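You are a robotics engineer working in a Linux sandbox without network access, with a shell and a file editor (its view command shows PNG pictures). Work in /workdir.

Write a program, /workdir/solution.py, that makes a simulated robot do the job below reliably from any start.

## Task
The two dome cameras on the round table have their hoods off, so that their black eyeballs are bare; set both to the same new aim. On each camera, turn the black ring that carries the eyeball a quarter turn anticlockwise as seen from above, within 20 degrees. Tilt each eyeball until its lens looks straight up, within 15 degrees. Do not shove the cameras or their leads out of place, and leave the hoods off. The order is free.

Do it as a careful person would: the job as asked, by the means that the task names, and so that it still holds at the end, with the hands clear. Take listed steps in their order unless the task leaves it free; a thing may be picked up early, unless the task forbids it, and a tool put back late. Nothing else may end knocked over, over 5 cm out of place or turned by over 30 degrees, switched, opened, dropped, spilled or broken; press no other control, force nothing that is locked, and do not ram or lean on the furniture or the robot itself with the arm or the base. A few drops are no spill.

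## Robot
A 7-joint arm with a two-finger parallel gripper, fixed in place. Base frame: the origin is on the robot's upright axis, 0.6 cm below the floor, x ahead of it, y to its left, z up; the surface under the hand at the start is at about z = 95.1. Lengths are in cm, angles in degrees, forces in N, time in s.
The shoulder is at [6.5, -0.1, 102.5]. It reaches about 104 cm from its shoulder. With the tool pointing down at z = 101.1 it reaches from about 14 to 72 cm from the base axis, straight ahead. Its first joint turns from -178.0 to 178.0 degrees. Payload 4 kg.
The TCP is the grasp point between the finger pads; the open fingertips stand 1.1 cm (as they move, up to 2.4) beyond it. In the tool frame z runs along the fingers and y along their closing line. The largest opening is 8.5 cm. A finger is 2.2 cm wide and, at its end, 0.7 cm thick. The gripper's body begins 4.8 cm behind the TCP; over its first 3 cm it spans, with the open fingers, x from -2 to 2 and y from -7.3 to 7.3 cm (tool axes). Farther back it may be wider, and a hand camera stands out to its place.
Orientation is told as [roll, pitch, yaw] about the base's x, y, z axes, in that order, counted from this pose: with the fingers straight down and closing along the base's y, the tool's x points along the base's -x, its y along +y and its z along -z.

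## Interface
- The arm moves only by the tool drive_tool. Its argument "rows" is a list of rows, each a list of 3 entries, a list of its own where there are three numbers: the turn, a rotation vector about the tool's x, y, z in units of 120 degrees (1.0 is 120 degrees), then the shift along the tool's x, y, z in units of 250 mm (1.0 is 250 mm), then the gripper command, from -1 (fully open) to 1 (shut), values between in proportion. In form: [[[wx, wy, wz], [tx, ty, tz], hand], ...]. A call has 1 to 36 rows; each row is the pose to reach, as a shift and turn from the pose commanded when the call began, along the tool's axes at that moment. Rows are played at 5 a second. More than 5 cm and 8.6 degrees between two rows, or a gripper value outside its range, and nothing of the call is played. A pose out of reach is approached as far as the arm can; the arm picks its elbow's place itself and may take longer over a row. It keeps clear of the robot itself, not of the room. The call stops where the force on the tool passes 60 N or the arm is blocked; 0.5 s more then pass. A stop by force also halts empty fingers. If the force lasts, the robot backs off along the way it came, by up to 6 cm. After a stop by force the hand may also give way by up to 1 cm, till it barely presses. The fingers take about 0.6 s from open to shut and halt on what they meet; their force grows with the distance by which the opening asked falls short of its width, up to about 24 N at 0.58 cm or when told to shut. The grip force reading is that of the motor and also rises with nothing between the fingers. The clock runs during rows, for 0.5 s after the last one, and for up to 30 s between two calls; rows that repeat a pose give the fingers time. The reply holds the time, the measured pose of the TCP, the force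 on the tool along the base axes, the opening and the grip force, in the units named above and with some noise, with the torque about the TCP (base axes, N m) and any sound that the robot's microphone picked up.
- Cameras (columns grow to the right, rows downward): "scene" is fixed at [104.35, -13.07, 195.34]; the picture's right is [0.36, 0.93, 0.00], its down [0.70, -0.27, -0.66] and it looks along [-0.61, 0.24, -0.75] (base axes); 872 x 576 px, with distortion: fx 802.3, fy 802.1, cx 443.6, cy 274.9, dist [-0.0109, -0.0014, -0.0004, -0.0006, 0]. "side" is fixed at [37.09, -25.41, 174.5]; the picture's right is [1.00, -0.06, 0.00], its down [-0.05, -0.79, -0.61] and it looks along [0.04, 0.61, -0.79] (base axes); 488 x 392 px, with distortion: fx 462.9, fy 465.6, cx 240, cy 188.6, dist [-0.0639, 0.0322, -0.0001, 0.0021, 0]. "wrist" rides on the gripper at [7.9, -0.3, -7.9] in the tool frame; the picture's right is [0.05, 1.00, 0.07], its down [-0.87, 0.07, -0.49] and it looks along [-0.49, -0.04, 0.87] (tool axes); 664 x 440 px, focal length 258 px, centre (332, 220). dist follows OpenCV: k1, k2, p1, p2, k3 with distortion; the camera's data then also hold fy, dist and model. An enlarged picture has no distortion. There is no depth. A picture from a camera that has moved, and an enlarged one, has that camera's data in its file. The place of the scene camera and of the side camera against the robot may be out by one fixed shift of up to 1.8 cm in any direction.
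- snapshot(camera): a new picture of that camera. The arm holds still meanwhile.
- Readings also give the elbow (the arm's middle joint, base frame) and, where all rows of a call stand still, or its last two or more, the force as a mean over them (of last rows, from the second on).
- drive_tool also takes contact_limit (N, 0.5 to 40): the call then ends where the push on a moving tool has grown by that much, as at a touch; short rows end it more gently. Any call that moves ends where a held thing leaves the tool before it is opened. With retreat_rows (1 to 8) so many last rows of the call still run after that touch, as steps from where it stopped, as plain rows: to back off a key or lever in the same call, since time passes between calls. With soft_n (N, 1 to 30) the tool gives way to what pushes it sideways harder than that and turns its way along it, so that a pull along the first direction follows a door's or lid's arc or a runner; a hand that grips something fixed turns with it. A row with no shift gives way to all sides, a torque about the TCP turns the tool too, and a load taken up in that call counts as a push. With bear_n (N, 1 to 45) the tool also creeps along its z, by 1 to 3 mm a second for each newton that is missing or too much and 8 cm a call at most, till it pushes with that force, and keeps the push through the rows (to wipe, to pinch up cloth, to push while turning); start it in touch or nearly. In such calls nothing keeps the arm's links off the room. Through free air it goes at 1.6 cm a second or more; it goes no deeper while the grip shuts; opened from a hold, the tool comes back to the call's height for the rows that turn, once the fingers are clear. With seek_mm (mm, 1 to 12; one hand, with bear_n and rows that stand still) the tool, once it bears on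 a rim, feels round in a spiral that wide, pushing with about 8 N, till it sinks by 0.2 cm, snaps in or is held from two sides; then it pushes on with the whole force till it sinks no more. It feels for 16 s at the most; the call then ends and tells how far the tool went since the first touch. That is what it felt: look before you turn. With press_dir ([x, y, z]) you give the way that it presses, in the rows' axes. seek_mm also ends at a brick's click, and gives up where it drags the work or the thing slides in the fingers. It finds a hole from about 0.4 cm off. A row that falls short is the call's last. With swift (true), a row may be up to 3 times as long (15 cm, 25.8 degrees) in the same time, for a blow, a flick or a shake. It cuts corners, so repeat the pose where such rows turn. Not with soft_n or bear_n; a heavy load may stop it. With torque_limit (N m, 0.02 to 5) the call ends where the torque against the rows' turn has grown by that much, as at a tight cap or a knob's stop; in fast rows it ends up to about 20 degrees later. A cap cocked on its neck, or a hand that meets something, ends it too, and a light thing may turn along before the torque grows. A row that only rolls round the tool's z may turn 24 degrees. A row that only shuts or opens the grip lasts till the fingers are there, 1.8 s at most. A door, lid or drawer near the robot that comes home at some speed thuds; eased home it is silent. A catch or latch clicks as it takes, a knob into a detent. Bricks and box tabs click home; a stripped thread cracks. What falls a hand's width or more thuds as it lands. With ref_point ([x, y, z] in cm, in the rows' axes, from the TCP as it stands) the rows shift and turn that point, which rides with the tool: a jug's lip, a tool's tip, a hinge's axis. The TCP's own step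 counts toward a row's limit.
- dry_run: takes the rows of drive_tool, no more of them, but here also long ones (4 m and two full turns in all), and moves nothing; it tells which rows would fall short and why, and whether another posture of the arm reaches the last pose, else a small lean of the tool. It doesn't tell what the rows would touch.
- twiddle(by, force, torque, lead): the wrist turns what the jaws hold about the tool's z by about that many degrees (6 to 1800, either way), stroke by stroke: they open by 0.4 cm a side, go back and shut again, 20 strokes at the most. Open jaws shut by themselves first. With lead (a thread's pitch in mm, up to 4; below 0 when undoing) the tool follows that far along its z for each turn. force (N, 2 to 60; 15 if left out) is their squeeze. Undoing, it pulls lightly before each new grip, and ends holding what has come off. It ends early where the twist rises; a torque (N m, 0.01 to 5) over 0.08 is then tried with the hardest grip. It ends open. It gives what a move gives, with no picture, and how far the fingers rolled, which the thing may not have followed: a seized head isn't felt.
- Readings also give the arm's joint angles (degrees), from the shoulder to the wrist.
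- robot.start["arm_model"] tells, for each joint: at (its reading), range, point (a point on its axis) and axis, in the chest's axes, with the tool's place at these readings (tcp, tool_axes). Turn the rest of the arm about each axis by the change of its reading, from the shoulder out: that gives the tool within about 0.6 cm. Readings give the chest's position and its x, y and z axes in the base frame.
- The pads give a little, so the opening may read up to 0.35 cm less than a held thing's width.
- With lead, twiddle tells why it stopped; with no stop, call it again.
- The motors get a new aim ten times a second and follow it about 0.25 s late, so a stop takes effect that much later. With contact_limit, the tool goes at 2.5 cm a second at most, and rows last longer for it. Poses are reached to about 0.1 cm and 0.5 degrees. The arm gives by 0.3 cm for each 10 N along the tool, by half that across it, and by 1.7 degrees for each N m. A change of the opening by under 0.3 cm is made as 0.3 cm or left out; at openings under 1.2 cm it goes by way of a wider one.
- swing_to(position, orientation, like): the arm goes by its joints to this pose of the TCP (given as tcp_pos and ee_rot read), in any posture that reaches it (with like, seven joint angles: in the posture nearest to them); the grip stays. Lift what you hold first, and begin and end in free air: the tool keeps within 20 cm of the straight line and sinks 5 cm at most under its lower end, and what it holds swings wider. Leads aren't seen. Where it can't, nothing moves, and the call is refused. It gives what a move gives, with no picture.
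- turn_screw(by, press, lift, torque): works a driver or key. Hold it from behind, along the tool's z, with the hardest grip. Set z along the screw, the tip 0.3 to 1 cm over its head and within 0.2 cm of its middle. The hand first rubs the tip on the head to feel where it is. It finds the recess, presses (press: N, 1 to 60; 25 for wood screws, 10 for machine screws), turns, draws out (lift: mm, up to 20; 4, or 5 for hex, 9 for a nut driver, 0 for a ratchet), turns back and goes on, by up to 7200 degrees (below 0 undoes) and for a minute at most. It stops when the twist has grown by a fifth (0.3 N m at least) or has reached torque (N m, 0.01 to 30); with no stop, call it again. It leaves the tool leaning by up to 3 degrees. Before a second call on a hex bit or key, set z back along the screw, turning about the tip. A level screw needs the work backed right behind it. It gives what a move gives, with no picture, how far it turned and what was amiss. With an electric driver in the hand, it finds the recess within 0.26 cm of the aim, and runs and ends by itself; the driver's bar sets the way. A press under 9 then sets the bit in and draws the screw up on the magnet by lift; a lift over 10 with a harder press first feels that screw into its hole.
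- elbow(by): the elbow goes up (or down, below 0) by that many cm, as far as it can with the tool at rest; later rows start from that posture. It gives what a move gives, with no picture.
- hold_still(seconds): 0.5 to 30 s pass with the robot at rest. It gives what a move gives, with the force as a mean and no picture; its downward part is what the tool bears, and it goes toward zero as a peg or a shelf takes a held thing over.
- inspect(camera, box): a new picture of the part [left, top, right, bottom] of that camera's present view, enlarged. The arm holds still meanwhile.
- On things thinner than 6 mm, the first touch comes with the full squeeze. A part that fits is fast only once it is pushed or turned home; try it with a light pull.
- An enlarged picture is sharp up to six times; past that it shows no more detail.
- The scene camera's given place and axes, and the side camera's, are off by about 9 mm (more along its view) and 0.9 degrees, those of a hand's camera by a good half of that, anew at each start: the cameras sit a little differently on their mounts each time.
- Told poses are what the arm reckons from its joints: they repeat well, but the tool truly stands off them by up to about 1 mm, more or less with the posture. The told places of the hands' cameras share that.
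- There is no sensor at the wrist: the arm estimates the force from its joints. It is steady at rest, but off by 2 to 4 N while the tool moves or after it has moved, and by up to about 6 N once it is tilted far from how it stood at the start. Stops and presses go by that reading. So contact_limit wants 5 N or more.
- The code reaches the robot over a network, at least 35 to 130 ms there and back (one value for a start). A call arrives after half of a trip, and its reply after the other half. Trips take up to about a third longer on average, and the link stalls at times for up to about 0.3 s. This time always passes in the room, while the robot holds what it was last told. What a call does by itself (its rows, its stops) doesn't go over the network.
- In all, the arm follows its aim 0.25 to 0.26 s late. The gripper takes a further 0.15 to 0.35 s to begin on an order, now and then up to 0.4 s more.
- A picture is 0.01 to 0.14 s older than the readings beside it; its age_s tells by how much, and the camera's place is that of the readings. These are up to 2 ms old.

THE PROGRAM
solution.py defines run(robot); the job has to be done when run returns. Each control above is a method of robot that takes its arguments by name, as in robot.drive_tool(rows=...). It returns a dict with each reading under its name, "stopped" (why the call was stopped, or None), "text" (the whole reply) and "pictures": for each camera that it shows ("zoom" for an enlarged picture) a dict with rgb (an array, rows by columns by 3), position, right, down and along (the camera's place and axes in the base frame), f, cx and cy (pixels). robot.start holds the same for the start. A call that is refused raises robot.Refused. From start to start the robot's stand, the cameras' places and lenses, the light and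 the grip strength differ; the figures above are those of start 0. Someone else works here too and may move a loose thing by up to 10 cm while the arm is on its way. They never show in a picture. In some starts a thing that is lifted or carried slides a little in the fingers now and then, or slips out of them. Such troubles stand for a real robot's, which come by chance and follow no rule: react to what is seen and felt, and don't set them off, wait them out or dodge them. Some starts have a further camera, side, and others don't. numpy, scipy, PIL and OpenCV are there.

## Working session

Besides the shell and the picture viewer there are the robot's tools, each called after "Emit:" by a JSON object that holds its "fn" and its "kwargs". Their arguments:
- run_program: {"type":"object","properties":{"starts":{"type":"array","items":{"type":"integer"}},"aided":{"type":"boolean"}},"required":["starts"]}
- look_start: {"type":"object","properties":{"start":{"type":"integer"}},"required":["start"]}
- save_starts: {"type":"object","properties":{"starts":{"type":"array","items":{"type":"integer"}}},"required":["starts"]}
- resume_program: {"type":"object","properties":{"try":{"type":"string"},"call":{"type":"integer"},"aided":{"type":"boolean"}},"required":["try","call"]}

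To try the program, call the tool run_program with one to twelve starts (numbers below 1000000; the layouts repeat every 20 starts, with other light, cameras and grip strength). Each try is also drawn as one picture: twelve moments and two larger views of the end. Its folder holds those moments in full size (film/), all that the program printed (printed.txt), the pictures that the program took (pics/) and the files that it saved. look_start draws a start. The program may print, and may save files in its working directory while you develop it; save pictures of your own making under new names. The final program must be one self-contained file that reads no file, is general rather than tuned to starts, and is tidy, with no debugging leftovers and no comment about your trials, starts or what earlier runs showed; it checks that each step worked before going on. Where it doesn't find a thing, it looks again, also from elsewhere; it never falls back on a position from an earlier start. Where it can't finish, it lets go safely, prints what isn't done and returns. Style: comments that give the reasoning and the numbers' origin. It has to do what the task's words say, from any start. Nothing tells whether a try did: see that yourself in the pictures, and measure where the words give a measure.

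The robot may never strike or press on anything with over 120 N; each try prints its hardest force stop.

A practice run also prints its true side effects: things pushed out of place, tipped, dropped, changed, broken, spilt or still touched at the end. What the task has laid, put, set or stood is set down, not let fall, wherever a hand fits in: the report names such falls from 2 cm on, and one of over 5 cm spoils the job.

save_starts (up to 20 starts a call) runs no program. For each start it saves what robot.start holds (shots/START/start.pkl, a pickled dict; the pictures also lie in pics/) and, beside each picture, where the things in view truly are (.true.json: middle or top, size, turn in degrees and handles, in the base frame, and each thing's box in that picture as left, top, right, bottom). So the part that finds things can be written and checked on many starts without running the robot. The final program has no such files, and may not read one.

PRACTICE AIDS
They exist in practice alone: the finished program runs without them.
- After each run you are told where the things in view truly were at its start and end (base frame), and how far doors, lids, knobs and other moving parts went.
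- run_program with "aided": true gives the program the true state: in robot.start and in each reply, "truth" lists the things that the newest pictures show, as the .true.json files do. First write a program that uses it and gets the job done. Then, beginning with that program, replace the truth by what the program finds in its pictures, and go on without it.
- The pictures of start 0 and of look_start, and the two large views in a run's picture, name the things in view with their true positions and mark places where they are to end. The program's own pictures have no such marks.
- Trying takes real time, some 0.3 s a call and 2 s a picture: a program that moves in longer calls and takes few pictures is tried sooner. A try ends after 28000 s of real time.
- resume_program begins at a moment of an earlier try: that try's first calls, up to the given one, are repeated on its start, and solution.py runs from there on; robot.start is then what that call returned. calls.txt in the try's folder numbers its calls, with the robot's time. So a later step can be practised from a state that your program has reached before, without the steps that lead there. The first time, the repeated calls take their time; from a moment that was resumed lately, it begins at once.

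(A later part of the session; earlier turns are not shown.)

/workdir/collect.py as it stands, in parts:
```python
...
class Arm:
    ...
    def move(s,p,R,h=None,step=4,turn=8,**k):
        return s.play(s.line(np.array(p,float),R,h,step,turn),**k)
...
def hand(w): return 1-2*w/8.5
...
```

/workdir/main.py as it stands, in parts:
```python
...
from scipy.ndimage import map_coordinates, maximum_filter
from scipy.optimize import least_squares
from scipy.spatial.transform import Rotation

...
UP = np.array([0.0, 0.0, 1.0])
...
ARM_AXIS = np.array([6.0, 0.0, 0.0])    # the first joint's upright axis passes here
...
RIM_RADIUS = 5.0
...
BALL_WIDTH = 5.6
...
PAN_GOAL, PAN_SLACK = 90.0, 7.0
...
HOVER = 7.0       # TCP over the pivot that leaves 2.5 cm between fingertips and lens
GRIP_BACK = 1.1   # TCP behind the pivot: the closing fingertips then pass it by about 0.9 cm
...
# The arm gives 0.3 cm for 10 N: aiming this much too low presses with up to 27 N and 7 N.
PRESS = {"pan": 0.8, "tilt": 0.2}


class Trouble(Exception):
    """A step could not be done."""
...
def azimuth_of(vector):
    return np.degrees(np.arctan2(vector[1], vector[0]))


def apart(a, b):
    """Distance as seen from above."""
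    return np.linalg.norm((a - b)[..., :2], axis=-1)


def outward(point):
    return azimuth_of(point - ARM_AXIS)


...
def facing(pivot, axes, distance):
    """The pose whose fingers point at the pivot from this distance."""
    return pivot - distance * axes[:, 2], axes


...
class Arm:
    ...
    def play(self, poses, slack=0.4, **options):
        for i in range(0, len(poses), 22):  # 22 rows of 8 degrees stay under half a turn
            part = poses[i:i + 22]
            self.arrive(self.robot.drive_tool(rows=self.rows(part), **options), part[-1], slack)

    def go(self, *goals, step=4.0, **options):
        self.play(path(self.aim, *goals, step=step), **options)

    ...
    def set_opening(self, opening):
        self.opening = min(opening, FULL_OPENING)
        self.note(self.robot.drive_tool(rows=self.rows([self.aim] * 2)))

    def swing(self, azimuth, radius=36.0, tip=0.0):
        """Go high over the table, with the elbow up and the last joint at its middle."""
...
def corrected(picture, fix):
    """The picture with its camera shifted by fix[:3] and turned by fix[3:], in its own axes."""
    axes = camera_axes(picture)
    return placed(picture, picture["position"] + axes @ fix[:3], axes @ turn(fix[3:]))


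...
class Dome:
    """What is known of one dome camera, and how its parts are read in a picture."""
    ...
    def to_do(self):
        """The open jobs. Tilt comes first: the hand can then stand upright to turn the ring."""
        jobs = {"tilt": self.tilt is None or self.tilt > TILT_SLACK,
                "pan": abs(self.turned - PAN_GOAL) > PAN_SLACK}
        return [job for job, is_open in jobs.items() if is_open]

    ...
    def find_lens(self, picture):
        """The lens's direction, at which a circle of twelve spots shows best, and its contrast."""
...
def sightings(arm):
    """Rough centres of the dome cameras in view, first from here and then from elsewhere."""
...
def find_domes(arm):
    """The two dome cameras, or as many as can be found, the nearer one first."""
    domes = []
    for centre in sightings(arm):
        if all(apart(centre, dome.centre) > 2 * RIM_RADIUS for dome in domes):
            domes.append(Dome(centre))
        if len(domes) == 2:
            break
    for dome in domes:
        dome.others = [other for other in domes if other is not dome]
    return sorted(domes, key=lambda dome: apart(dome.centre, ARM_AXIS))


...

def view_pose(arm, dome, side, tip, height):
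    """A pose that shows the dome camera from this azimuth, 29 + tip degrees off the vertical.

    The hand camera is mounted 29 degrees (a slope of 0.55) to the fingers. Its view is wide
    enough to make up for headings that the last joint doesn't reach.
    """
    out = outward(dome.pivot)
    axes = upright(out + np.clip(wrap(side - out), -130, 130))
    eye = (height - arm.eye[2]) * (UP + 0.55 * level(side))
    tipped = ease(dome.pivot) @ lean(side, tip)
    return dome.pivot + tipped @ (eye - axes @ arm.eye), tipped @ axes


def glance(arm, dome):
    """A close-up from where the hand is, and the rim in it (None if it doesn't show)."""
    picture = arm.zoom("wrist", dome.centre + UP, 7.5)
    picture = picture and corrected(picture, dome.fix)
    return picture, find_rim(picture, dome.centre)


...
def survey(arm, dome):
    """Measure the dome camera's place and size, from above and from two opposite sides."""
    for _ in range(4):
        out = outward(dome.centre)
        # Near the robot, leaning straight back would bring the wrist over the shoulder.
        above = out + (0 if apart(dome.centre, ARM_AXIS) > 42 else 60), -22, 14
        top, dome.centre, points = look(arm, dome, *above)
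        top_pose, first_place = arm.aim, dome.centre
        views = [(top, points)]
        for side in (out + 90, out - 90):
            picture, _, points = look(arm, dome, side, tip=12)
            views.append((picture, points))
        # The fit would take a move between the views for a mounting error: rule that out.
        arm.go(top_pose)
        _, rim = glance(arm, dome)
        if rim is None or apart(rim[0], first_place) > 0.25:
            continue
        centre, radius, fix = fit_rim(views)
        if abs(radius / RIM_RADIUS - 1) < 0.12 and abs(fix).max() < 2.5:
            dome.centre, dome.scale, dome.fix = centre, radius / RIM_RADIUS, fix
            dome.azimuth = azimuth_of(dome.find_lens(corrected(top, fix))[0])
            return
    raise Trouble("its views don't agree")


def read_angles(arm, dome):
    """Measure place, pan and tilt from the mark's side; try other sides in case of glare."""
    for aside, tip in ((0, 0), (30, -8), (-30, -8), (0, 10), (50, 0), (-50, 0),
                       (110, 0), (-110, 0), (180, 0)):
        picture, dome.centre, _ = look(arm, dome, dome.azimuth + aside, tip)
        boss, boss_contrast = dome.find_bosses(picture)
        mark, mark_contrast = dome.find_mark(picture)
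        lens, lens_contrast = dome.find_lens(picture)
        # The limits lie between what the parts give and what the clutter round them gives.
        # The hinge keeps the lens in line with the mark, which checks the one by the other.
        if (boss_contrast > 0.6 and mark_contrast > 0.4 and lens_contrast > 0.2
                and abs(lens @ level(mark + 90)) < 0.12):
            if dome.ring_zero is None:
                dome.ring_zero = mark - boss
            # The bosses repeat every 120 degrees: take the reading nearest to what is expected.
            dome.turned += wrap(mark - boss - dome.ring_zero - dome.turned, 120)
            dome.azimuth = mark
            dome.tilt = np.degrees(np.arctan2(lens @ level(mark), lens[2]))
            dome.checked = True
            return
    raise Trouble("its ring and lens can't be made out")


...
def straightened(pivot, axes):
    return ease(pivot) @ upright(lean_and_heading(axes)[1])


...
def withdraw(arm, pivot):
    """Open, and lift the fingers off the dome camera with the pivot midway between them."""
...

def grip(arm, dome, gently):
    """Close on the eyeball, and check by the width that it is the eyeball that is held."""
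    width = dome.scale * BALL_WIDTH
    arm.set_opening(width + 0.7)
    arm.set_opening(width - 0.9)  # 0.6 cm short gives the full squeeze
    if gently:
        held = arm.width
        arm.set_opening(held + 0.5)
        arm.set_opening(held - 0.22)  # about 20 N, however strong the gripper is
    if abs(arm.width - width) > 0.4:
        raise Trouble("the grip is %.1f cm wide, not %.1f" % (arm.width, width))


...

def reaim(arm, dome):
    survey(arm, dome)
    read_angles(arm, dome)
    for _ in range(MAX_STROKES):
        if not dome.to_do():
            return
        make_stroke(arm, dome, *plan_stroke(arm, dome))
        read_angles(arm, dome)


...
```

```bash
cd /workdir && cat > press.py <<'EOF'
import sys,re,ast,numpy as np
for d in sys.argv[1:]:
    rows=[];out=[]
    for l in open(d+'/log.txt'):
        if l.startswith('note'):
            a=[ast.literal_eval(x) for x in re.findall(r'\[[^\]]*\]',l)[:3]]
            m=re.search(r'\] (\d+\.\d+) (-?\d+\.\d+) \[',l)
            rows.append((a[0][2],a[2][2],float(m.group(1)),float(m.group(2))))
        if l.startswith('make_stroke'):
            if 'pan' in l:
                h=[r for r in rows if r[2]<5.8]
                if h:
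                    k=max(h,key=lambda r:r[1]); out.append('G %2.0f/%2.0f Fz %4.1f drop %.2f'%(k[3],h[0][3],k[1],h[0][0]-min(r[0] for r in h)))
            rows=[]
    print(d[5:],' | '.join(out),[re.search(r'\[.*?\]',l).group(0) for l in open(d+'/printed.txt') if 'DEV base' in l])
EOF
python press.py runs/011_* runs/012_* runs/013_*; for s in shots/*; do ls $s/pics/*side.png >/dev/null 2>&1 || echo noside $s; done
```

```text
011_start10 G 17/36 Fz 16.6 drop 0.00 | G 17/35 Fz 11.3 drop 0.00 []
011_start5 G 23/88 Fz 16.5 drop 0.00 | G 22/88 Fz 12.4 drop 0.00 []
011_start6 G 21/41 Fz 11.9 drop 0.00 | G 20/41 Fz 10.3 drop 0.09 []
011_start8 G 24/87 Fz 18.5 drop 0.00 | G 16/69 Fz 13.4 drop 0.17 []
012_start200 G 20/42 Fz 15.7 drop 0.00 | G 21/41 Fz 11.2 drop 0.08 ['[0.5, 1.0]', '[0.5, 0.0]']
012_start201 G 13/62 Fz  4.2 drop 0.56 | G 13/62 Fz  5.5 drop 0.51 ['[0.0, -0.5]', '[0.0, 1.0]']
012_start202 G 17/22 Fz 17.2 drop 0.00 | G 18/22 Fz 12.7 drop 0.00 ['[0.0, 0.0]', '[-0.5, -0.5]']
012_start203 G 17/48 Fz 13.3 drop 0.36 | G 17/48 Fz 10.6 drop 0.05 ['[0.0, 0.0]', '[0.5, 0.5]']
012_start204 G 19/65 Fz 17.6 drop 0.01 | G 13/66 Fz 13.0 drop 0.05 ['[-0.5, 0.5]', '[2.0, 0.5]']
012_start207 G 20/75 Fz 16.9 drop 0.00 | G 20/75 Fz 13.0 drop 0.00 ['[0.5, 1.0]', '[0.0, 0.0]']
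012_start209 G 18/37 Fz 14.7 drop 0.00 | G 17/44 Fz 13.6 drop 0.00 ['[0.5, 0.5]', '[0.0, 0.0]']
012_start211 G 18/43 Fz 15.1 drop 0.00 | G 18/48 Fz 11.5 drop 0.00 ['[0.0, 0.5]', '[-0.5, 0.0]']
013_start212 G 17/37 Fz 16.7 drop 0.17 | G 17/37 Fz 12.9 drop 0.01 ['[-0.5, 0.0]', '[-0.5, -0.5]']
013_start213 G 23/86 Fz 16.6 drop 0.06 | G 23/86 Fz 14.5 drop 0.03 ['[0.5, 1.5]', '[0.0, 0.0]']
013_start214 G 17/47 Fz 16.5 drop 0.05 | G 17/47 Fz 12.8 drop 0.00 ['[0.0, 0.0]', '[0.0, -0.5]']
013_start215 G 18/32 Fz 15.8 drop 0.00 | G 18/32 Fz 11.4 drop 0.02 ['[0.0, 0.5]', '[-0.5, 0.0]']
013_start216 G 17/30 Fz 14.5 drop 0.19 | G 18/30 Fz 12.3 drop 0.14 ['[0.5, 1.0]', '[0.0, 0.5]']
013_start217 G 20/79 Fz 16.8 drop 0.08 | G 14/65 Fz  9.6 drop 0.02 ['[-0.5, -0.5]', '[-0.5, -2.0]']
013_start218 G 19/60 Fz 15.9 drop 0.11 | G 20/61 Fz 14.2 drop 0.07 ['[0.0, 0.5]', '[0.0, 0.0]']
013_start219 G 20/80 Fz 15.7 drop 0.00 | G 15/79 Fz 11.2 drop 0.00 ['[1.0, 1.5]', '[0.0, 0.0]']
```

```bash
cd /workdir && cp main.py main_v2.py && python - <<'EOF'
s=open('main.py').read()
def rep(a,b):
    global s
    assert s.count(a)==1,(s.count(a),a)
    s=s.replace(a,b)
old=s[s.index('def grip('):s.index('def reaim')]
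rep(old,'''def grip(arm, dome):
    """Close on the eyeball, and check by the width that it is the eyeball that is held."""
    width = dome.scale * BALL_WIDTH
    arm.set_opening(width + 0.7)
    arm.set_opening(width - 0.9)  # 0.6 cm short gives the full squeeze
    if abs(arm.width - width) > 0.5:
        raise Trouble("the grip is %.1f cm wide, not %.1f" % (arm.width, width))


def lighten_grip(arm, pose, pressed):
    """Bear down with the gentlest grip that doesn't slide: a hard one drags the base round."""
    width = arm.width
    for short in (0.22, 0.32, 0.45, 0.6):  # from about 20 N to the full squeeze
        arm.set_opening(width + 0.5)
        arm.go(pose)
        arm.set_opening(width - short)
        arm.play([pressed] * 6, slack=PRESSED_SLACK)
        if arm.pose[0][2] > (pose[0][2] + pressed[0][2]) / 2:
            return


def make_stroke(arm, dome, job, sweep):
    """Grip, hold down, turn about the pivot and let go. The next look tells what came of it."""
    pivot = dome.pivot
    entry = straightened(pivot, sweep[0])
    held = [facing(pivot, axes, GRIP_BACK) for axes in sweep]
    pressed = [(position - PRESS[job] * UP, axes) for position, axes in held]
    arm.go(facing(pivot, entry, HOVER))
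    _, rim = glance(arm, dome)
    if rim is None or apart(rim[0], dome.centre) > 0.4:
        print("The dome camera is not where it was measured; looking again.")
        return
    dome.checked = False
    try:
        arm.go(facing(pivot, entry, GRIP_BACK), held[0], step=1.0, contact_limit=10)
        grip(arm, dome)
        if job == "pan":
            lighten_grip(arm, held[0], pressed[0])
            # The mark follows the hand. On its base the ring goes some of that way, likely all.
            dome.azimuth += PAN_GOAL - dome.turned
            dome.turned += 0.6 * (PAN_GOAL - dome.turned)
        # The repeated rows let the arm, which follows late, press before and after it turns.
        arm.play(pressed[:1] * 2 + pressed + pressed[-1:] * 2 + held[-1:], slack=PRESSED_SLACK)
    except Trouble as trouble:
        print("The %s stroke was given up: %s." % (job, trouble))
    withdraw(arm, pivot)


''')
rep('''PRESS = {"pan": 0.8, "tilt": 0.2}
''','''PRESS = {"pan": 0.8, "tilt": 0.2}
PRESSED_SLACK = 1.3  # how far from its aim the hand may then stand
''')
rep('''    for aside, tip in ((0, 0), (30, -8), (-30, -8), (0, 10), (50, 0), (-50, 0),
''','''    for aside, tip in ((30, -8), (-30, -8), (0, 0), (0, 10), (50, 0), (-50, 0),
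''')
open('main.py','w').write(s)
EOF
cat > fake.py <<'EOF'

# ---- development: displaced beliefs, no side camera
_fd=find_domes
def find_domes(arm):
    arm.robot.start['pictures'].pop('side',None)
    d=_fd(arm)
    d[0].centre=d[0].centre+[-2,9.5,0]; d[1].centre=d[1].centre+[-8,5,0]
    return d
_ms=make_stroke; _k=[0]
def make_stroke(arm,dome,job,sweep):
    _k[0]+=1
    sh={1:[3,6,0],3:[0.8,0.5,0],5:[-2.5,-2,0],7:[-6,7,0]}.get(_k[0])
    if sh: dome.centre=dome.centre+sh; print('DEV shift',sh)
    _ms(arm,dome,job,sweep)
EOF
cat main.py tail.py fake.py > solution.py
```

```text
(no output)
```

Emit:
{"fn": "run_program", "kwargs": {"starts": [201,26,28]}}

```text
start 201: the program ran to its end; ended at 216 s after 124 calls; force stops 0; side effects: none; picture: runs/014_start201/film.png
truly, at the start (base frame, cm): second dome camera eyeball middle [40.8, 17.4, 99.9], turned to 40.0 degrees (shut 0.0, open 75.0); second dome camera pan ring middle [40.8, 17.4, 96.8], turned to -0.0 degrees (shut -175.0, open 175.0); first dome camera eyeball middle [59.8, 8.7, 99.9], turned to 40.0 degrees (shut 0.0, open 75.0); first dome camera pan ring middle [59.8, 8.7, 96.8], turned to 0.0 degrees (shut -175.0, open 175.0); second camera power tail middle [40.3, 5.2, 95.5]; second camera lead splitter middle [34.8, 7.1, 95.5], turned 68.0 degrees; second camera network tail middle [42.0, 7.4, 95.6]; second camera power socket middle [46.2, 5.7, 95.5], turned 105.0 degrees; large recorder power button middle [26.2, -41.1, 92.3], slid to -0.0 (shut 0.0, open 0.2); second camera network socket middle [49.1, 10.2, 96.0], turned 102.0 degrees; second dome camera lens barrel middle [41.0, 19.1, 102.0], turned to 18.8 degrees (shut -175.0, open 175.0); second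 camera lead middle [30.8, 16.0, 95.3]; first dome camera lens barrel middle [60.0, 10.4, 102.0], turned to -97.9 degrees (shut -175.0, open 175.0)
truly, at the end (base frame, cm): second dome camera eyeball middle [40.9, 17.1, 99.9], turned to 3.2 degrees (shut 0.0, open 75.0); second dome camera pan ring middle [40.9, 17.1, 96.8], turned to 88.7 degrees (shut -175.0, open 175.0); first dome camera eyeball middle [59.9, 8.5, 99.9], turned to 3.4 degrees (shut 0.0, open 75.0); first dome camera pan ring middle [59.9, 8.5, 96.8], turned to 88.9 degrees (shut -175.0, open 175.0); first dome camera lens barrel middle [59.7, 8.5, 102.6], turned to -97.9 degrees (shut -175.0, open 175.0); second dome camera lens barrel middle [40.8, 17.2, 102.6], turned to 18.8 degrees (shut -175.0, open 175.0); second camera network socket middle [49.1, 10.2, 96.0], turned 102.0 degrees; second camera power socket middle [46.2, 5.7, 95.5], turned 105.0 degrees; second camera network tail middle [42.0, 7.4, 95.6]; first dome camera middle [59.9, 8.5, 95.7], turned 174.0 degrees; second camera power tail middle [40.3, 5.2, 95.5]; second dome camera middle [40.9, 17.1, 95.7], turned 173.0 degrees; first dome camera reset button middle [64.0, 8.4, 96.4], slid to -0.0 (shut 0.0, open 0.1); second camera lead splitter middle [34.8, 7.2, 95.5], turned 68.0 degrees; second camera lead middle [30.9, 15.9, 95.3]; first camera network socket middle [66.7, 25.0, 96.0], turned -94.0 degrees
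truly, parts that move: second dome camera eyeball turns from 0 (shut) to 75 (open) degrees: 40 at the start, 3.2 to 40.1 on the way, 3.2 at the end; second dome camera pan ring turns from -175 (shut) to 175 (open) degrees: -0 at the start, -0.2 to 88.7 on the way, 88.7 at the end; first dome camera eyeball turns from 0 (shut) to 75 (open) degrees: 40 at the start, 3.2 to 40 on the way, 3.4 at the end; first dome camera pan ring turns from -175 (shut) to 175 (open) degrees: 0 at the start, 0 to 88.9 on the way, 88.9 at the end; large recorder power button slides from 0 (shut) to 2 (open) mm: -0 at the start, -0 to -0 on the way, -0 at the end; second dome camera lens barrel turns from -175 (shut) to 175 (open) degrees: 18.8 at the start, 18.8 to 18.8 on the way, 18.8 at the end; first dome camera lens barrel turns from -175 (shut) to 175 (open) degrees: -97.9 at the start, -97.9 to -97.9 on the way, -97.9 at the end; second dome camera reset button slides from 0 (shut) to 1 (open) mm: -0 at the start, -0 to -0 on the way, -0 at the end
DEV shift [3, 6, 0]
The dome camera is not where it was measured; looking again.
DEV shift [0.8, 0.5, 0]
The dome camera is not where it was measured; looking again.
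DEV shift [-2.5, -2, 0]
The dome camera is not where it was measured; looking again.
DEV shift [-6, 7, 0]
The dome camera is not where it was measured; looking again.
Done: dome camera at (41, 17), ring turned by 88 degrees, lens 3 degrees from straight up.
Done: dome camera at (60, 9), ring turned by 90 degrees, lens 4 degrees from straight up.
DEV base turn [0.0, 0.0, -0.5, 0.0] shift [0.05, 0.04, 0.04, 0.21]
DEV base turn [0.0, -0.5, -0.5, -0.5] shift [0.04, 0.06, 0.08, 0.2]

start 26: the program ran to its end; ended at 147 s after 144 calls; force stops 0; side effects: none; picture: runs/014_start26/film.png
truly, at the start (base frame, cm): second dome camera eyeball middle [65.4, 20.7, 98.9], turned to 40.0 degrees (shut 0.0, open 75.0); second dome camera pan ring middle [65.4, 20.7, 95.9], turned to 0.0 degrees (shut -175.0, open 175.0); first dome camera eyeball middle [45.9, 28.2, 98.9], turned to 40.0 degrees (shut 0.0, open 75.0); first dome camera pan ring middle [45.9, 28.2, 95.9], turned to 0.0 degrees (shut -175.0, open 175.0); first camera lead middle [31.9, 24.5, 94.3]; first camera lead splitter middle [26.4, 17.8, 94.5], turned 13.0 degrees; first camera power tail middle [30.7, 14.4, 94.4]; first dome camera reset button middle [41.8, 28.0, 95.4], slid to -0.0 (shut 0.0, open 0.1); first dome camera lens barrel middle [45.8, 26.5, 101.0], turned to -168.8 degrees (shut -175.0, open 175.0); first camera network tail middle [31.4, 13.0, 94.6]; first camera power socket middle [37.3, 13.9, 94.5], turned 92.0 degrees; first dome camera middle [45.9, 28.2, 94.8], turned -2.0 degrees; first camera network socket middle [40.0, 11.4, 95.0], turned 90.0 degrees; mounting screw middle [34.0, 5.1, 94.4], turned -104.0 degrees; wall anchor middle [34.0,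 4.2, 94.5], turned 79.0 degrees
truly, at the end (base frame, cm): second dome camera eyeball middle [65.4, 20.7, 98.9], turned to 3.6 degrees (shut 0.0, open 75.0); second dome camera pan ring middle [65.4, 20.7, 95.9], turned to 89.9 degrees (shut -175.0, open 175.0); first dome camera eyeball middle [45.9, 28.2, 98.9], turned to 40.0 degrees (shut 0.0, open 75.0); first dome camera pan ring middle [45.9, 28.2, 95.9], turned to 0.0 degrees (shut -175.0, open 175.0); first dome camera lens barrel middle [45.8, 26.5, 101.0], turned to -168.8 degrees (shut -175.0, open 175.0); second dome camera lens barrel middle [65.6, 20.7, 101.6], turned to 118.4 degrees (shut -175.0, open 175.0); first camera network socket middle [40.0, 11.4, 95.0], turned 90.0 degrees; gland bag middle [45.4, 4.1, 95.2]; cable gland middle [45.5, 3.7, 95.1], turned -116.0 degrees; gland nut middle [42.8, 5.0, 95.0], turned -116.0 degrees; first camera power socket middle [37.3, 13.9, 94.5], turned 92.0 degrees; first dome camera reset button middle [41.8, 28.0, 95.4], slid to -0.0 (shut 0.0, open 0.1); first dome camera middle [45.9, 28.2, 94.8], turned -2.0 degrees; second dome camera reset button middle [63.5, 17.0, 95.4], slid to -0.0 (shut 0.0, open 0.1); drill template middle [57.5, 4.4, 94.0], its own corners [[52.2, -2.8, 94.1], [65.2, -0.3, 94.0], [62.9, 11.6, 94.0], [49.9, 9.2, 94.0]], 100% lying open; second camera network socket middle [59.4, 26.3, 95.1], turned 3.0 degrees
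truly, parts that move: second dome camera eyeball turns from 0 (shut) to 75 (open) degrees: 40 at the start, 3.5 to 40.1 on the way, 3.6 at the end; second dome camera pan ring turns from -175 (shut) to 175 (open) degrees: 0 at the start, -0.4 to 89.9 on the way, 89.9 at the end; first dome camera eyeball turns from 0 (shut) to 75 (open) degrees: 40 at the start, 40 to 40 on the way, 40 at the end; first dome camera pan ring turns from -175 (shut) to 175 (open) degrees: 0 at the start, 0 to 0 on the way, 0 at the end; first dome camera reset button slides from 0 (shut) to 1 (open) mm: -0 at the start, -0 to -0 on the way, -0 at the end; first dome camera lens barrel turns from -175 (shut) to 175 (open) degrees: -168.8 at the start, -168.8 to -168.8 on the way, -168.8 at the end; yellow cable camera plug tab turns from 0 (shut) to 6 (open) degrees: -0 at the start, -0 to -0 on the way, -0 at the end; yellow cable recorder plug tab turns from 0 (shut) to 6 (open) degrees: -0 at the start, -0 to -0 on the way, -0 at the end
Leaving a dome camera: lost sight of it.
DEV shift [3, 6, 0]
The dome camera is not where it was measured; looking again.
DEV shift [0.8, 0.5, 0]
The dome camera is not where it was measured; looking again.
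NOT DONE: tilt and pan of the dome camera at (42, 38).
Done: dome camera at (65, 21), ring turned by 90 degrees, lens 4 degrees from straight up.
DEV base turn [0.0, 0.0, 0.0, 0.5] shift [0.06, 0.01, 0.04, 0.05]

start 28: the program ran to its end; ended at 213 s after 122 calls; force stops 0; side effects: none; picture: runs/014_start28/film.png
truly, at the start (base frame, cm): second dome camera eyeball middle [40.0, -4.6, 100.2], turned to 40.0 degrees (shut 0.0, open 75.0); second dome camera pan ring middle [40.0, -4.6, 97.1], turned to 0.0 degrees (shut -175.0, open 175.0); first dome camera eyeball middle [51.2, -22.2, 100.2], turned to 40.0 degrees (shut 0.0, open 75.0); first dome camera pan ring middle [51.2, -22.2, 97.1], turned to 0.0 degrees (shut -175.0, open 175.0); second dome camera lens barrel middle [41.1, -3.2, 102.3], turned to -172.5 degrees (shut -175.0, open 175.0); quick start guide middle [40.7, 19.1, 95.3], its own corners [[46.5, 21.3, 95.3], [40.0, 25.2, 95.3], [34.9, 16.8, 95.3], [41.5, 12.9, 95.3]], 100% lying open; star key middle [47.0, 13.0, 95.5], turned -127.0 degrees; second camera lead middle [30.9, -0.3, 95.6]; second dome camera reset button middle [43.7, -2.8, 96.7], slid to -0.0 (shut 0.0, open 0.1); second dome camera middle [40.0, -4.6, 96.0], turned 141.0 degrees; drill template middle [56.1, 3.8, 95.3], its own corners [[64.7, 6.4, 95.3], [52.8, 12.2, 95.3], [47.5, 1.2, 95.3], [59.3, -4.5, 95.3]], 100% lying open; second camera lead splitter middle [29.4, -9.7, 95.8], turned 36.0 degrees; second dome camera hood middle [60.3, 25.1, 99.1], turned -172.0 degrees; second camera network tail middle [35.9, -14.5, 95.8]; second camera power tail middle [33.1, -14.4, 95.7]; second camera network socket middle [43.5, -15.0,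 96.3], turned 116.0 degrees
truly, at the end (base frame, cm): second dome camera eyeball middle [40.0, -4.5, 100.2], turned to 1.1 degrees (shut 0.0, open 75.0); second dome camera pan ring middle [40.0, -4.5, 97.1], turned to 89.6 degrees (shut -175.0, open 175.0); first dome camera eyeball middle [51.1, -22.4, 100.2], turned to 2.9 degrees (shut 0.0, open 75.0); first dome camera pan ring middle [51.1, -22.4, 97.1], turned to 89.1 degrees (shut -175.0, open 175.0); first dome camera lens barrel middle [51.0, -22.3, 102.9], turned to -57.8 degrees (shut -175.0, open 175.0); second dome camera lens barrel middle [40.0, -4.5, 102.9], turned to -172.5 degrees (shut -175.0, open 175.0); second camera network socket middle [43.5, -15.0, 96.3], turned 116.0 degrees; first dome camera middle [51.1, -22.4, 96.0], turned 142.0 degrees; first dome camera reset button middle [54.6, -24.6, 96.7], slid to -0.0 (shut 0.0, open 0.1); second camera power socket middle [38.1, -17.3, 95.7], turned 71.0 degrees; second camera network tail middle [35.9, -14.5, 95.8]; second dome camera reset button middle [43.7, -2.7, 96.7], slid to -0.0 (shut 0.0, open 0.1); second dome camera middle [40.0, -4.5, 96.0], turned 141.0 degrees; second camera power tail middle [33.1, -14.4, 95.7]; first camera network socket middle [65.9, -12.3, 96.3], turned -127.0 degrees; first camera power socket middle [66.8, -16.0, 95.7], turned -125.0 degrees
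truly, parts that move: second dome camera eyeball turns from 0 (shut) to 75 (open) degrees: 40 at the start, 1.1 to 40 on the way, 1.1 at the end; second dome camera pan ring turns from -175 (shut) to 175 (open) degrees: 0 at the start, 0 to 89.6 on the way, 89.6 at the end; first dome camera eyeball turns from 0 (shut) to 75 (open) degrees: 40 at the start, 2.8 to 40 on the way, 2.9 at the end; first dome camera pan ring turns from -175 (shut) to 175 (open) degrees: 0 at the start, 0 to 89.1 on the way, 89.1 at the end; second dome camera lens barrel turns from -175 (shut) to 175 (open) degrees: -172.5 at the start, -172.5 to -172.5 on the way, -172.5 at the end; second dome camera reset button slides from 0 (shut) to 1 (open) mm: -0 at the start, -0 to -0 on the way, -0 at the end; first dome camera lens barrel turns from -175 (shut) to 175 (open) degrees: -57.8 at the start, -57.8 to -57.8 on the way, -57.8 at the end; first dome camera reset button slides from 0 (shut) to 1 (open) mm: -0 at the start, -0 to -0 on the way, -0 at the end
DEV shift [3, 6, 0]
The dome camera is not where it was measured; looking again.
DEV shift [0.8, 0.5, 0]
The dome camera is not where it was measured; looking again.
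DEV shift [-2.5, -2, 0]
The dome camera is not where it was measured; looking again.
DEV shift [-6, 7, 0]
The dome camera is not where it was measured; looking again.
Done: dome camera at (40, -5), ring turned by 88 degrees, lens 2 degrees from straight up.
Done: dome camera at (51, -22), ring turned by 90 degrees, lens 4 degrees from straight up.
DEV base turn [0.0, 0.5, 0.0, 1.0] shift [0.02, 0.05, 0.04, 0.08]
DEV base turn [0.0, 0.5, 0.5, 0.5] shift [0.02, 0.03, 0.04, 0.07]
```

```bash
cd /workdir && cut -c1-200 runs/014_start26/log.txt | head -70; cut -c1-260 runs/014_start26/calls.txt | head -40; python press.py runs/014*
```

```text
note 0.0 [14.7, 34.64, 120.91] [-0.1, 0.1, 0.0] [0.0, 0.0, 0.0] 8.53 0.0 [77.7, 7.2, 2.5, 68.8, -0.4, 104.2, 104.7] [7.69, 4.98, 144.2] None 
find_rim ([43.82, 28.69, 96.5], 81)
find_rim ([62.48, 21.63, 96.5], 58)
note 6.8 [30.61, 26.24, 123.09] [-0.1, -0.1, -133.0] [0.1, 0.7, -1.6] 8.53 0.0 [46.6, 8.5, 0.0, 63.0, -0.1, 108.6, 0.4] [10.71, 4.2, 144.13] None 
note 8.5 [40.31, 36.99, 114.43] [-0.1, 21.6, -133.2] [1.5, -1.0, -1.4] 8.53 0.1 [46.1, 10.5, -1.1, 80.7, 0.3, 67.3, -0.4] [11.7, 5.08, 143.92] None 
find_rim None
find_rim ([64.87, 21.59, 96.5], 89)
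find_rim ([46.01, 28.81, 96.5], 90)
find_rim None
find_rim None
find_rim ([62.08, 18.49, 96.5], 63)
find_rim ([43.31, 25.75, 96.5], 85)
find_rim None
find_rim None
note 13.5 [36.6, 32.95, 120.0] [0.2, 0.8, -133.1] [0.7, 0.5, -2.8] 8.53 0.1 [46.6, 20.0, -0.9, 53.5, 0.5, 105.7, -0.4] [16.31, 10.08, 142.01] None 
note 16.4 [41.96, -0.05, 123.07] [-0.2, 15.2, -180.0] [0.8, -0.1, -0.8] 8.53 0.1 [8.0, -3.6, 7.8, 77.9, 0.3, 90.4, -0.1] [3.5, -0.9, 144.49] None 
find_rim ([46.14, 26.98, 96.5], 90)
find_rim ([64.92, 19.83, 96.5], 68)
find_rim None
find_rim None
find_rim ([43.31, 25.75, 96.5], 86)
find_rim ([62.07, 18.47, 96.5], 55)
find_rim None
find_rim None
note 21.1 [31.42, 25.49, 123.11] [-0.1, 15.0, -135.1] [1.0, -0.9, -1.1] 8.53 0.2 [28.1, -2.8, -15.3, 77.0, -1.2, 90.7, 1.3] [4.3, -1.5, 144.49] None 
find_rim ([64.78, 21.18, 96.5], 91)
find_rim ([45.8, 28.37, 96.5], 115)
find_rim None
find_rim None
find_rim ([62.08, 18.49, 96.5], 64)
find_rim ([43.31, 25.75, 96.5], 85)
find_rim None
find_rim None
note 28.4 [31.43, -25.43, 123.08] [0.1, 15.1, 135.0] [0.3, 0.9, -0.4] 8.53 0.1 [-50.4, -3.1, -4.7, 77.4, -0.3, 90.6, 0.6] [4.1, 1.39, 144.49] None 
find_rim None
find_rim None
find_rim None
find_rim None
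find_rim ([43.31, 25.75, 96.5], 83)
find_rim None
find_rim None
find_rim None
note 34.4 [56.01, 0.03, 123.05] [0.2, 24.8, 179.9] [-0.6, -2.3, -0.7] 8.53 0.1 [-0.4, 8.8, -0.6, 68.2, 0.4, 78.2, -0.3] [12.41, -0.6, 144.09] None 
find_rim ([65.47, 19.85, 96.5], 99)
find_rim ([46.62, 27.02, 96.5], 77)
find_rim None
find_rim None
find_rim ([62.07, 18.48, 96.5], 63)
find_rim ([43.31, 25.75, 96.5], 85)
find_rim None
find_rim None
note 39.9 [41.33, 35.4, 123.1] [-0.1, 24.7, -135.1] [1.2, -1.1, 0.9] 8.53 0.0 [42.7, 8.9, -2.7, 68.0, 0.4, 78.4, -0.3] [11.09, 4.01, 144.09] None 
find_rim ([65.16, 21.31, 96.5], 93)
find_rim ([46.13, 28.57, 96.5], 112)
find_rim None
find_rim None
find_rim ([62.08, 18.49, 96.5], 62)
find_rim ([43.31, 25.74, 96.5], 86)
find_rim None
find_rim None
note 47.3 [41.32, -35.4, 123.1] [-0.1, 24.9, 134.8] [-0.3, 1.1, -0.9] 8.53 0.1 [-40.0, 8.5, 6.7, 68.5, -1.6, 78.1, 1.1] [10.51, -4.5, 144.1] None 
find_rim None
find_rim None
find_rim None
find_rim None
find_rim ([62.08, 18.49, 96.5], 62)
find_rim ([43.3, 25.75, 96.5], 81)
find_rim None
note 53.7 [37.52, 17.36, 123.09] [0.2, 0.2, -151.2] [-0.1, -2.3, 0.0] 8.53 0.0 [27.1, 8.3, -2.1, 63.3, 0.5, 108.2, -0.3] [11.69, 2.31, 144.11] None 
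note 55.3 [52.37, 25.77, 114.34] [-0.1, 23.2, -151.4] [-0.9, -0.5, -0.1] 8.53 0.1 [26.8, 13.0, -2.8, 78.3, 0.9, 65.5, -0.9] [14.7, 3.8, 143.51] None 
1 0.1 s snapshot
2 0.3 s inspect
3 0.6 s inspect
4 6.8 s swing_to
5 8.5 s drive_tool
6 8.6 s inspect
7 8.8 s snapshot
8 9.1 s inspect
9 9.3 s inspect
10 9.6 s inspect
11 9.9 s inspect
12 10.2 s snapshot
13 10.4 s inspect
14 10.7 s inspect
15 11.0 s inspect
16 11.2 s inspect
17 13.5 s drive_tool
18 16.4 s swing_to
19 16.5 s snapshot
20 16.7 s inspect
21 17.0 s inspect
22 17.3 s inspect
23 17.5 s inspect
24 17.8 s snapshot
25 18.0 s inspect
26 18.3 s inspect
27 18.6 s inspect
28 18.9 s inspect
29 21.1 s swing_to
30 21.3 s snapshot
31 21.5 s inspect
32 21.8 s inspect
33 22.0 s inspect
34 22.3 s inspect
35 22.6 s snapshot
36 22.8 s inspect
37 23.1 s inspect
38 23.4 s inspect
39 23.7 s inspect
40 28.4 s swing_to
014_start201 G 13/62 Fz  7.5 drop 0.69 | G 14/62 Fz  9.3 drop 0.44 ['[0.0, 0.0, -0.5, 0.0]', '[0.0, -0.5, -0.5, -0.5]']
014_start26 G 18/24 Fz  9.6 drop 0.00 ['[0.0, 0.0, 0.0, 0.5]']
014_start28 G 17/43 Fz 17.4 drop 0.00 | G 17/49 Fz 13.7 drop 0.00 ['[0.0, 0.5, 0.0, 1.0]', '[0.0, 0.5, 0.5, 0.5]']
```

```bash
cd /workdir && grep -E "^note" runs/014_start201/log.txt | cut -c1-100 | grep -E "\] [56]\.[0-9]+ "; echo; grep -E "^note" runs/014_start28/log.txt | cut -c1-100 | grep -E "\] [56]\.[0-9]+ " | head -12
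```

```text
note 50.8 [40.91, 17.76, 100.98] [18.3, 0.2, 174.5] [-2.0, -0.2, 0.8] 6.31 0.1 [59.4, 23.4, 32.2, 89
note 52.4 [40.91, 17.77, 101.01] [18.3, 0.2, 174.5] [-2.0, -0.2, 0.6] 5.56 61.7 [59.4, 23.4, 32.2, 8
note 56.2 [40.88, 17.01, 101.07] [-18.5, 0.3, 174.5] [-1.9, 0.4, 2.9] 5.56 61.8 [38.5, 8.8, 30.8, 10
note 81.9 [40.92, 17.39, 101.13] [1.9, -0.1, 174.7] [-1.1, -0.4, -1.3] 6.31 0.0 [51.1, 14.8, 30.2, 9
note 83.3 [40.92, 17.4, 101.16] [1.8, 0.0, 174.3] [-1.6, -0.2, 1.1] 5.56 61.8 [51.1, 14.8, 30.3, 97.
note 84.7 [40.93, 17.39, 101.05] [1.8, 0.0, 174.3] [-1.8, -0.5, -1.4] 6.12 0.1 [51.1, 14.8, 30.3, 97
note 85.5 [40.93, 17.39, 101.06] [1.8, 0.0, 174.3] [-1.8, -0.5, -1.3] 6.12 0.1 [51.1, 14.8, 30.3, 97
note 86.7 [40.93, 17.39, 101.07] [1.8, 0.0, 174.3] [-1.8, -0.4, -1.0] 5.56 12.5 [51.1, 14.8, 30.3, 9
note 88.5 [40.98, 17.4, 100.68] [1.7, 0.1, 174.3] [-2.3, -0.9, 7.5] 5.56 12.7 [51.0, 14.9, 30.2, 98.
note 93.5 [40.87, 17.53, 100.47] [1.9, 0.3, -111.4] [-1.4, 3.5, 4.0] 5.56 11.8 [40.3, 12.6, 15.8, 10
note 96.2 [40.89, 17.35, 101.03] [2.0, 0.3, -96.3] [-0.9, 0.5, -0.7] 5.56 11.7 [37.7, 11.9, 13.2, 10
note 155.1 [59.94, 9.11, 101.0] [18.3, 0.0, 174.1] [0.1, -0.4, 1.6] 6.31 0.0 [27.3, 40.1, 18.6, 58.8
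note 156.5 [59.94, 9.12, 101.02] [18.3, 0.1, 174.1] [0.2, -0.6, 1.8] 5.56 61.9 [27.3, 40.1, 18.6, 58
note 160.3 [59.9, 8.34, 101.07] [-18.5, 0.3, 174.2] [-1.6, 1.5, 2.9] 5.56 62.6 [3.0, 32.0, 8.3, 72.5
note 189.6 [59.93, 8.74, 101.06] [1.7, 0.3, 174.5] [-2.1, 1.3, 0.4] 6.31 0.0 [18.0, 34.4, 15.1, 65.7
note 191.0 [59.93, 8.75, 101.09] [1.7, 0.3, 174.5] [-1.9, 1.1, 0.4] 5.56 62.1 [18.0, 34.4, 15.1, 65.
note 192.4 [59.93, 8.75, 101.08] [1.7, 0.3, 174.5] [-2.0, 1.1, 0.2] 6.12 0.0 [18.0, 34.4, 15.1, 65.7
note 193.2 [59.93, 8.75, 101.08] [1.7, 0.3, 174.5] [-2.0, 1.1, 0.3] 6.12 0.1 [18.0, 34.4, 15.1, 65.7
note 194.4 [59.93, 8.75, 101.09] [1.7, 0.3, 174.5] [-2.0, 1.2, 0.5] 5.56 13.0 [18.0, 34.4, 15.1, 65.
note 196.2 [59.94, 8.75, 100.88] [1.6, 0.6, 174.5] [-3.1, 0.7, 9.3] 5.56 13.6 [18.0, 34.3, 15.1, 66.
note 201.2 [59.87, 8.84, 100.65] [2.3, 0.4, -112.0] [-2.3, 1.8, 6.6] 5.56 13.0 [8.0, 32.7, -2.9, 69.
note 203.2 [59.92, 8.71, 100.95] [2.2, 0.2, -96.5] [-1.8, -0.4, 0.3] 5.56 12.1 [5.6, 32.8, -6.8, 68.

note 50.6 [40.3, -4.28, 101.16] [19.1, 0.3, 141.4] [-1.2, -1.2, -0.3] 6.39 0.1 [7.5, 16.2, 3.1, 97.2
note 52.2 [40.29, -4.29, 101.19] [19.1, 0.3, 141.4] [-0.6, -1.1, 0.6] 5.55 43.5 [7.5, 16.2, 3.1, 97.
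note 56.0 [39.84, -4.85, 101.19] [-18.9, 0.2, 141.7] [1.2, 1.7, 3.4] 5.55 43.7 [-15.1, 2.7, 10.3, 11
note 81.5 [40.03, -4.52, 101.16] [0.8, 0.1, 142.1] [0.5, -1.2, 0.4] 6.33 0.0 [-3.1, 7.4, 4.6, 105.2,
note 83.4 [40.03, -4.52, 101.18] [0.9, 0.1, 142.1] [0.6, -1.0, 0.1] 5.55 42.8 [-3.1, 7.4, 4.6, 105.2
note 84.8 [40.03, -4.52, 101.18] [0.9, 0.1, 142.1] [0.7, -0.9, 0.1] 6.03 0.0 [-3.1, 7.4, 4.6, 105.2,
note 85.5 [40.03, -4.52, 101.18] [0.9, 0.1, 142.1] [0.6, -1.0, 0.1] 6.03 0.0 [-3.1, 7.4, 4.6, 105.2,
note 86.7 [40.03, -4.52, 101.19] [0.9, 0.1, 142.1] [0.6, -0.9, 0.3] 5.55 16.1 [-3.1, 7.4, 4.6, 105.2
note 88.5 [40.03, -4.51, 101.19] [0.7, 0.3, 142.1] [-2.8, -0.4, 16.9] 5.55 16.8 [-3.1, 7.2, 4.5, 105
note 93.5 [40.02, -4.51, 101.18] [0.9, 0.1, -144.1] [-3.7, 0.5, 17.4] 5.55 16.9 [-9.4, 6.9, -2.4, 10
note 95.5 [40.02, -4.5, 101.18] [0.8, -0.3, -128.4] [-0.5, 0.9, -0.4] 5.55 16.5 [-10.6, 7.0, -3.8, 1
note 153.6 [51.35, -22.01, 101.36] [18.7, 0.1, 140.8] [-1.0, -1.1, 1.7] 6.33 0.1 [-4.4, 33.5, 20.5, 
```

```bash
cd /workdir && python - <<'EOF'
s=open('main.py').read()
def rep(a,b):
    global s
    assert s.count(a)==1,(s.count(a),a)
    s=s.replace(a,b)
rep('''    for short in (0.22, 0.32, 0.45, 0.6):  # from about 20 N to the full squeeze
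        arm.set_opening(width + 0.5)
        arm.go(pose)
        arm.set_opening(width - short)
        arm.play([pressed] * 6, slack=PRESSED_SLACK)
        if arm.pose[0][2] > (pose[0][2] + pressed[0][2]) / 2:
            return
''','''    for short in GENTLE_GRIPS:
        arm.set_opening(width + 0.5)
        arm.go(pose)
        arm.set_opening(width - short)
        height = arm.pose[0][2]
        arm.play([pressed] * 6, slack=PRESSED_SLACK)
        if height - arm.pose[0][2] < 0.15:  # pads that hold don't let the hand sink
            return
''')
rep('''PRESSED_SLACK = 1.3  # how far from its aim the hand may then stand
''','''PRESSED_SLACK = 1.3                # how far from its aim the hand may then stand
GENTLE_GRIPS = (0.22, 0.3, 0.38)   # openings short of the width: some 20 N, and a little more
''')
rep("from scipy.optimize import least_squares\n","from scipy.optimize import least_squares, linear_sum_assignment\n")
old=s[s.index('def find_domes'):s.index('def view_pose')]
rep(old,'''def locate(arm):
    """Rough centres of the two dome cameras, or of as many as can be found."""
    centres = []
    for centre in sightings(arm):
        if all(apart(centre, other) > 2 * RIM_RADIUS for other in centres):
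            centres.append(centre)
        if len(centres) == 2:
            break
    return centres


def find_domes(arm):
    """The dome cameras, the nearer one first."""
    domes = [Dome(centre) for centre in locate(arm)]
    for dome in domes:
        dome.others = [other for other in domes if other is not dome]
    return sorted(domes, key=lambda dome: apart(dome.centre, ARM_AXIS))


def find_again(arm, dome):
    """Search for a dome camera that has been moved. The two look alike: assume the least move."""
    centres = np.reshape(locate(arm), (-1, 3))
    moves = [apart(centres, each.centre) ** 2 for each in [dome] + dome.others]
    pairs = dict(zip(*linear_sum_assignment(moves)))
    if 0 not in pairs:
        raise Trouble("lost sight of it")
    dome.centre = np.r_[centres[pairs[0], :2], dome.centre[2]]


''')
rep('''        for dome in domes:
            try:
                arm.swing(outward(dome.centre))
''','''        for dome in domes * 2:  # one that is left unfinished gets a second visit
            if dome.checked and not dome.to_do():
                continue
            try:
                arm.swing(outward(dome.centre))
''')
rep('''            dome.azimuth = azimuth_of(dome.find_lens(corrected(top, fix))[0])
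''','''            if dome.tilt is None:
                dome.azimuth = azimuth_of(dome.find_lens(corrected(top, fix))[0])
''')
open('main.py','w').write(s)
EOF
python - <<'EOF'
import numpy as np
from scipy.optimize import linear_sum_assignment
c=np.reshape([],(-1,3)); print(dict(zip(*linear_sum_assignment([np.linalg.norm((c-np.zeros(3))[...,:2],axis=-1)]*2))))
EOF
cat main.py tail.py fake.py > solution.py
```

```text
{}
```

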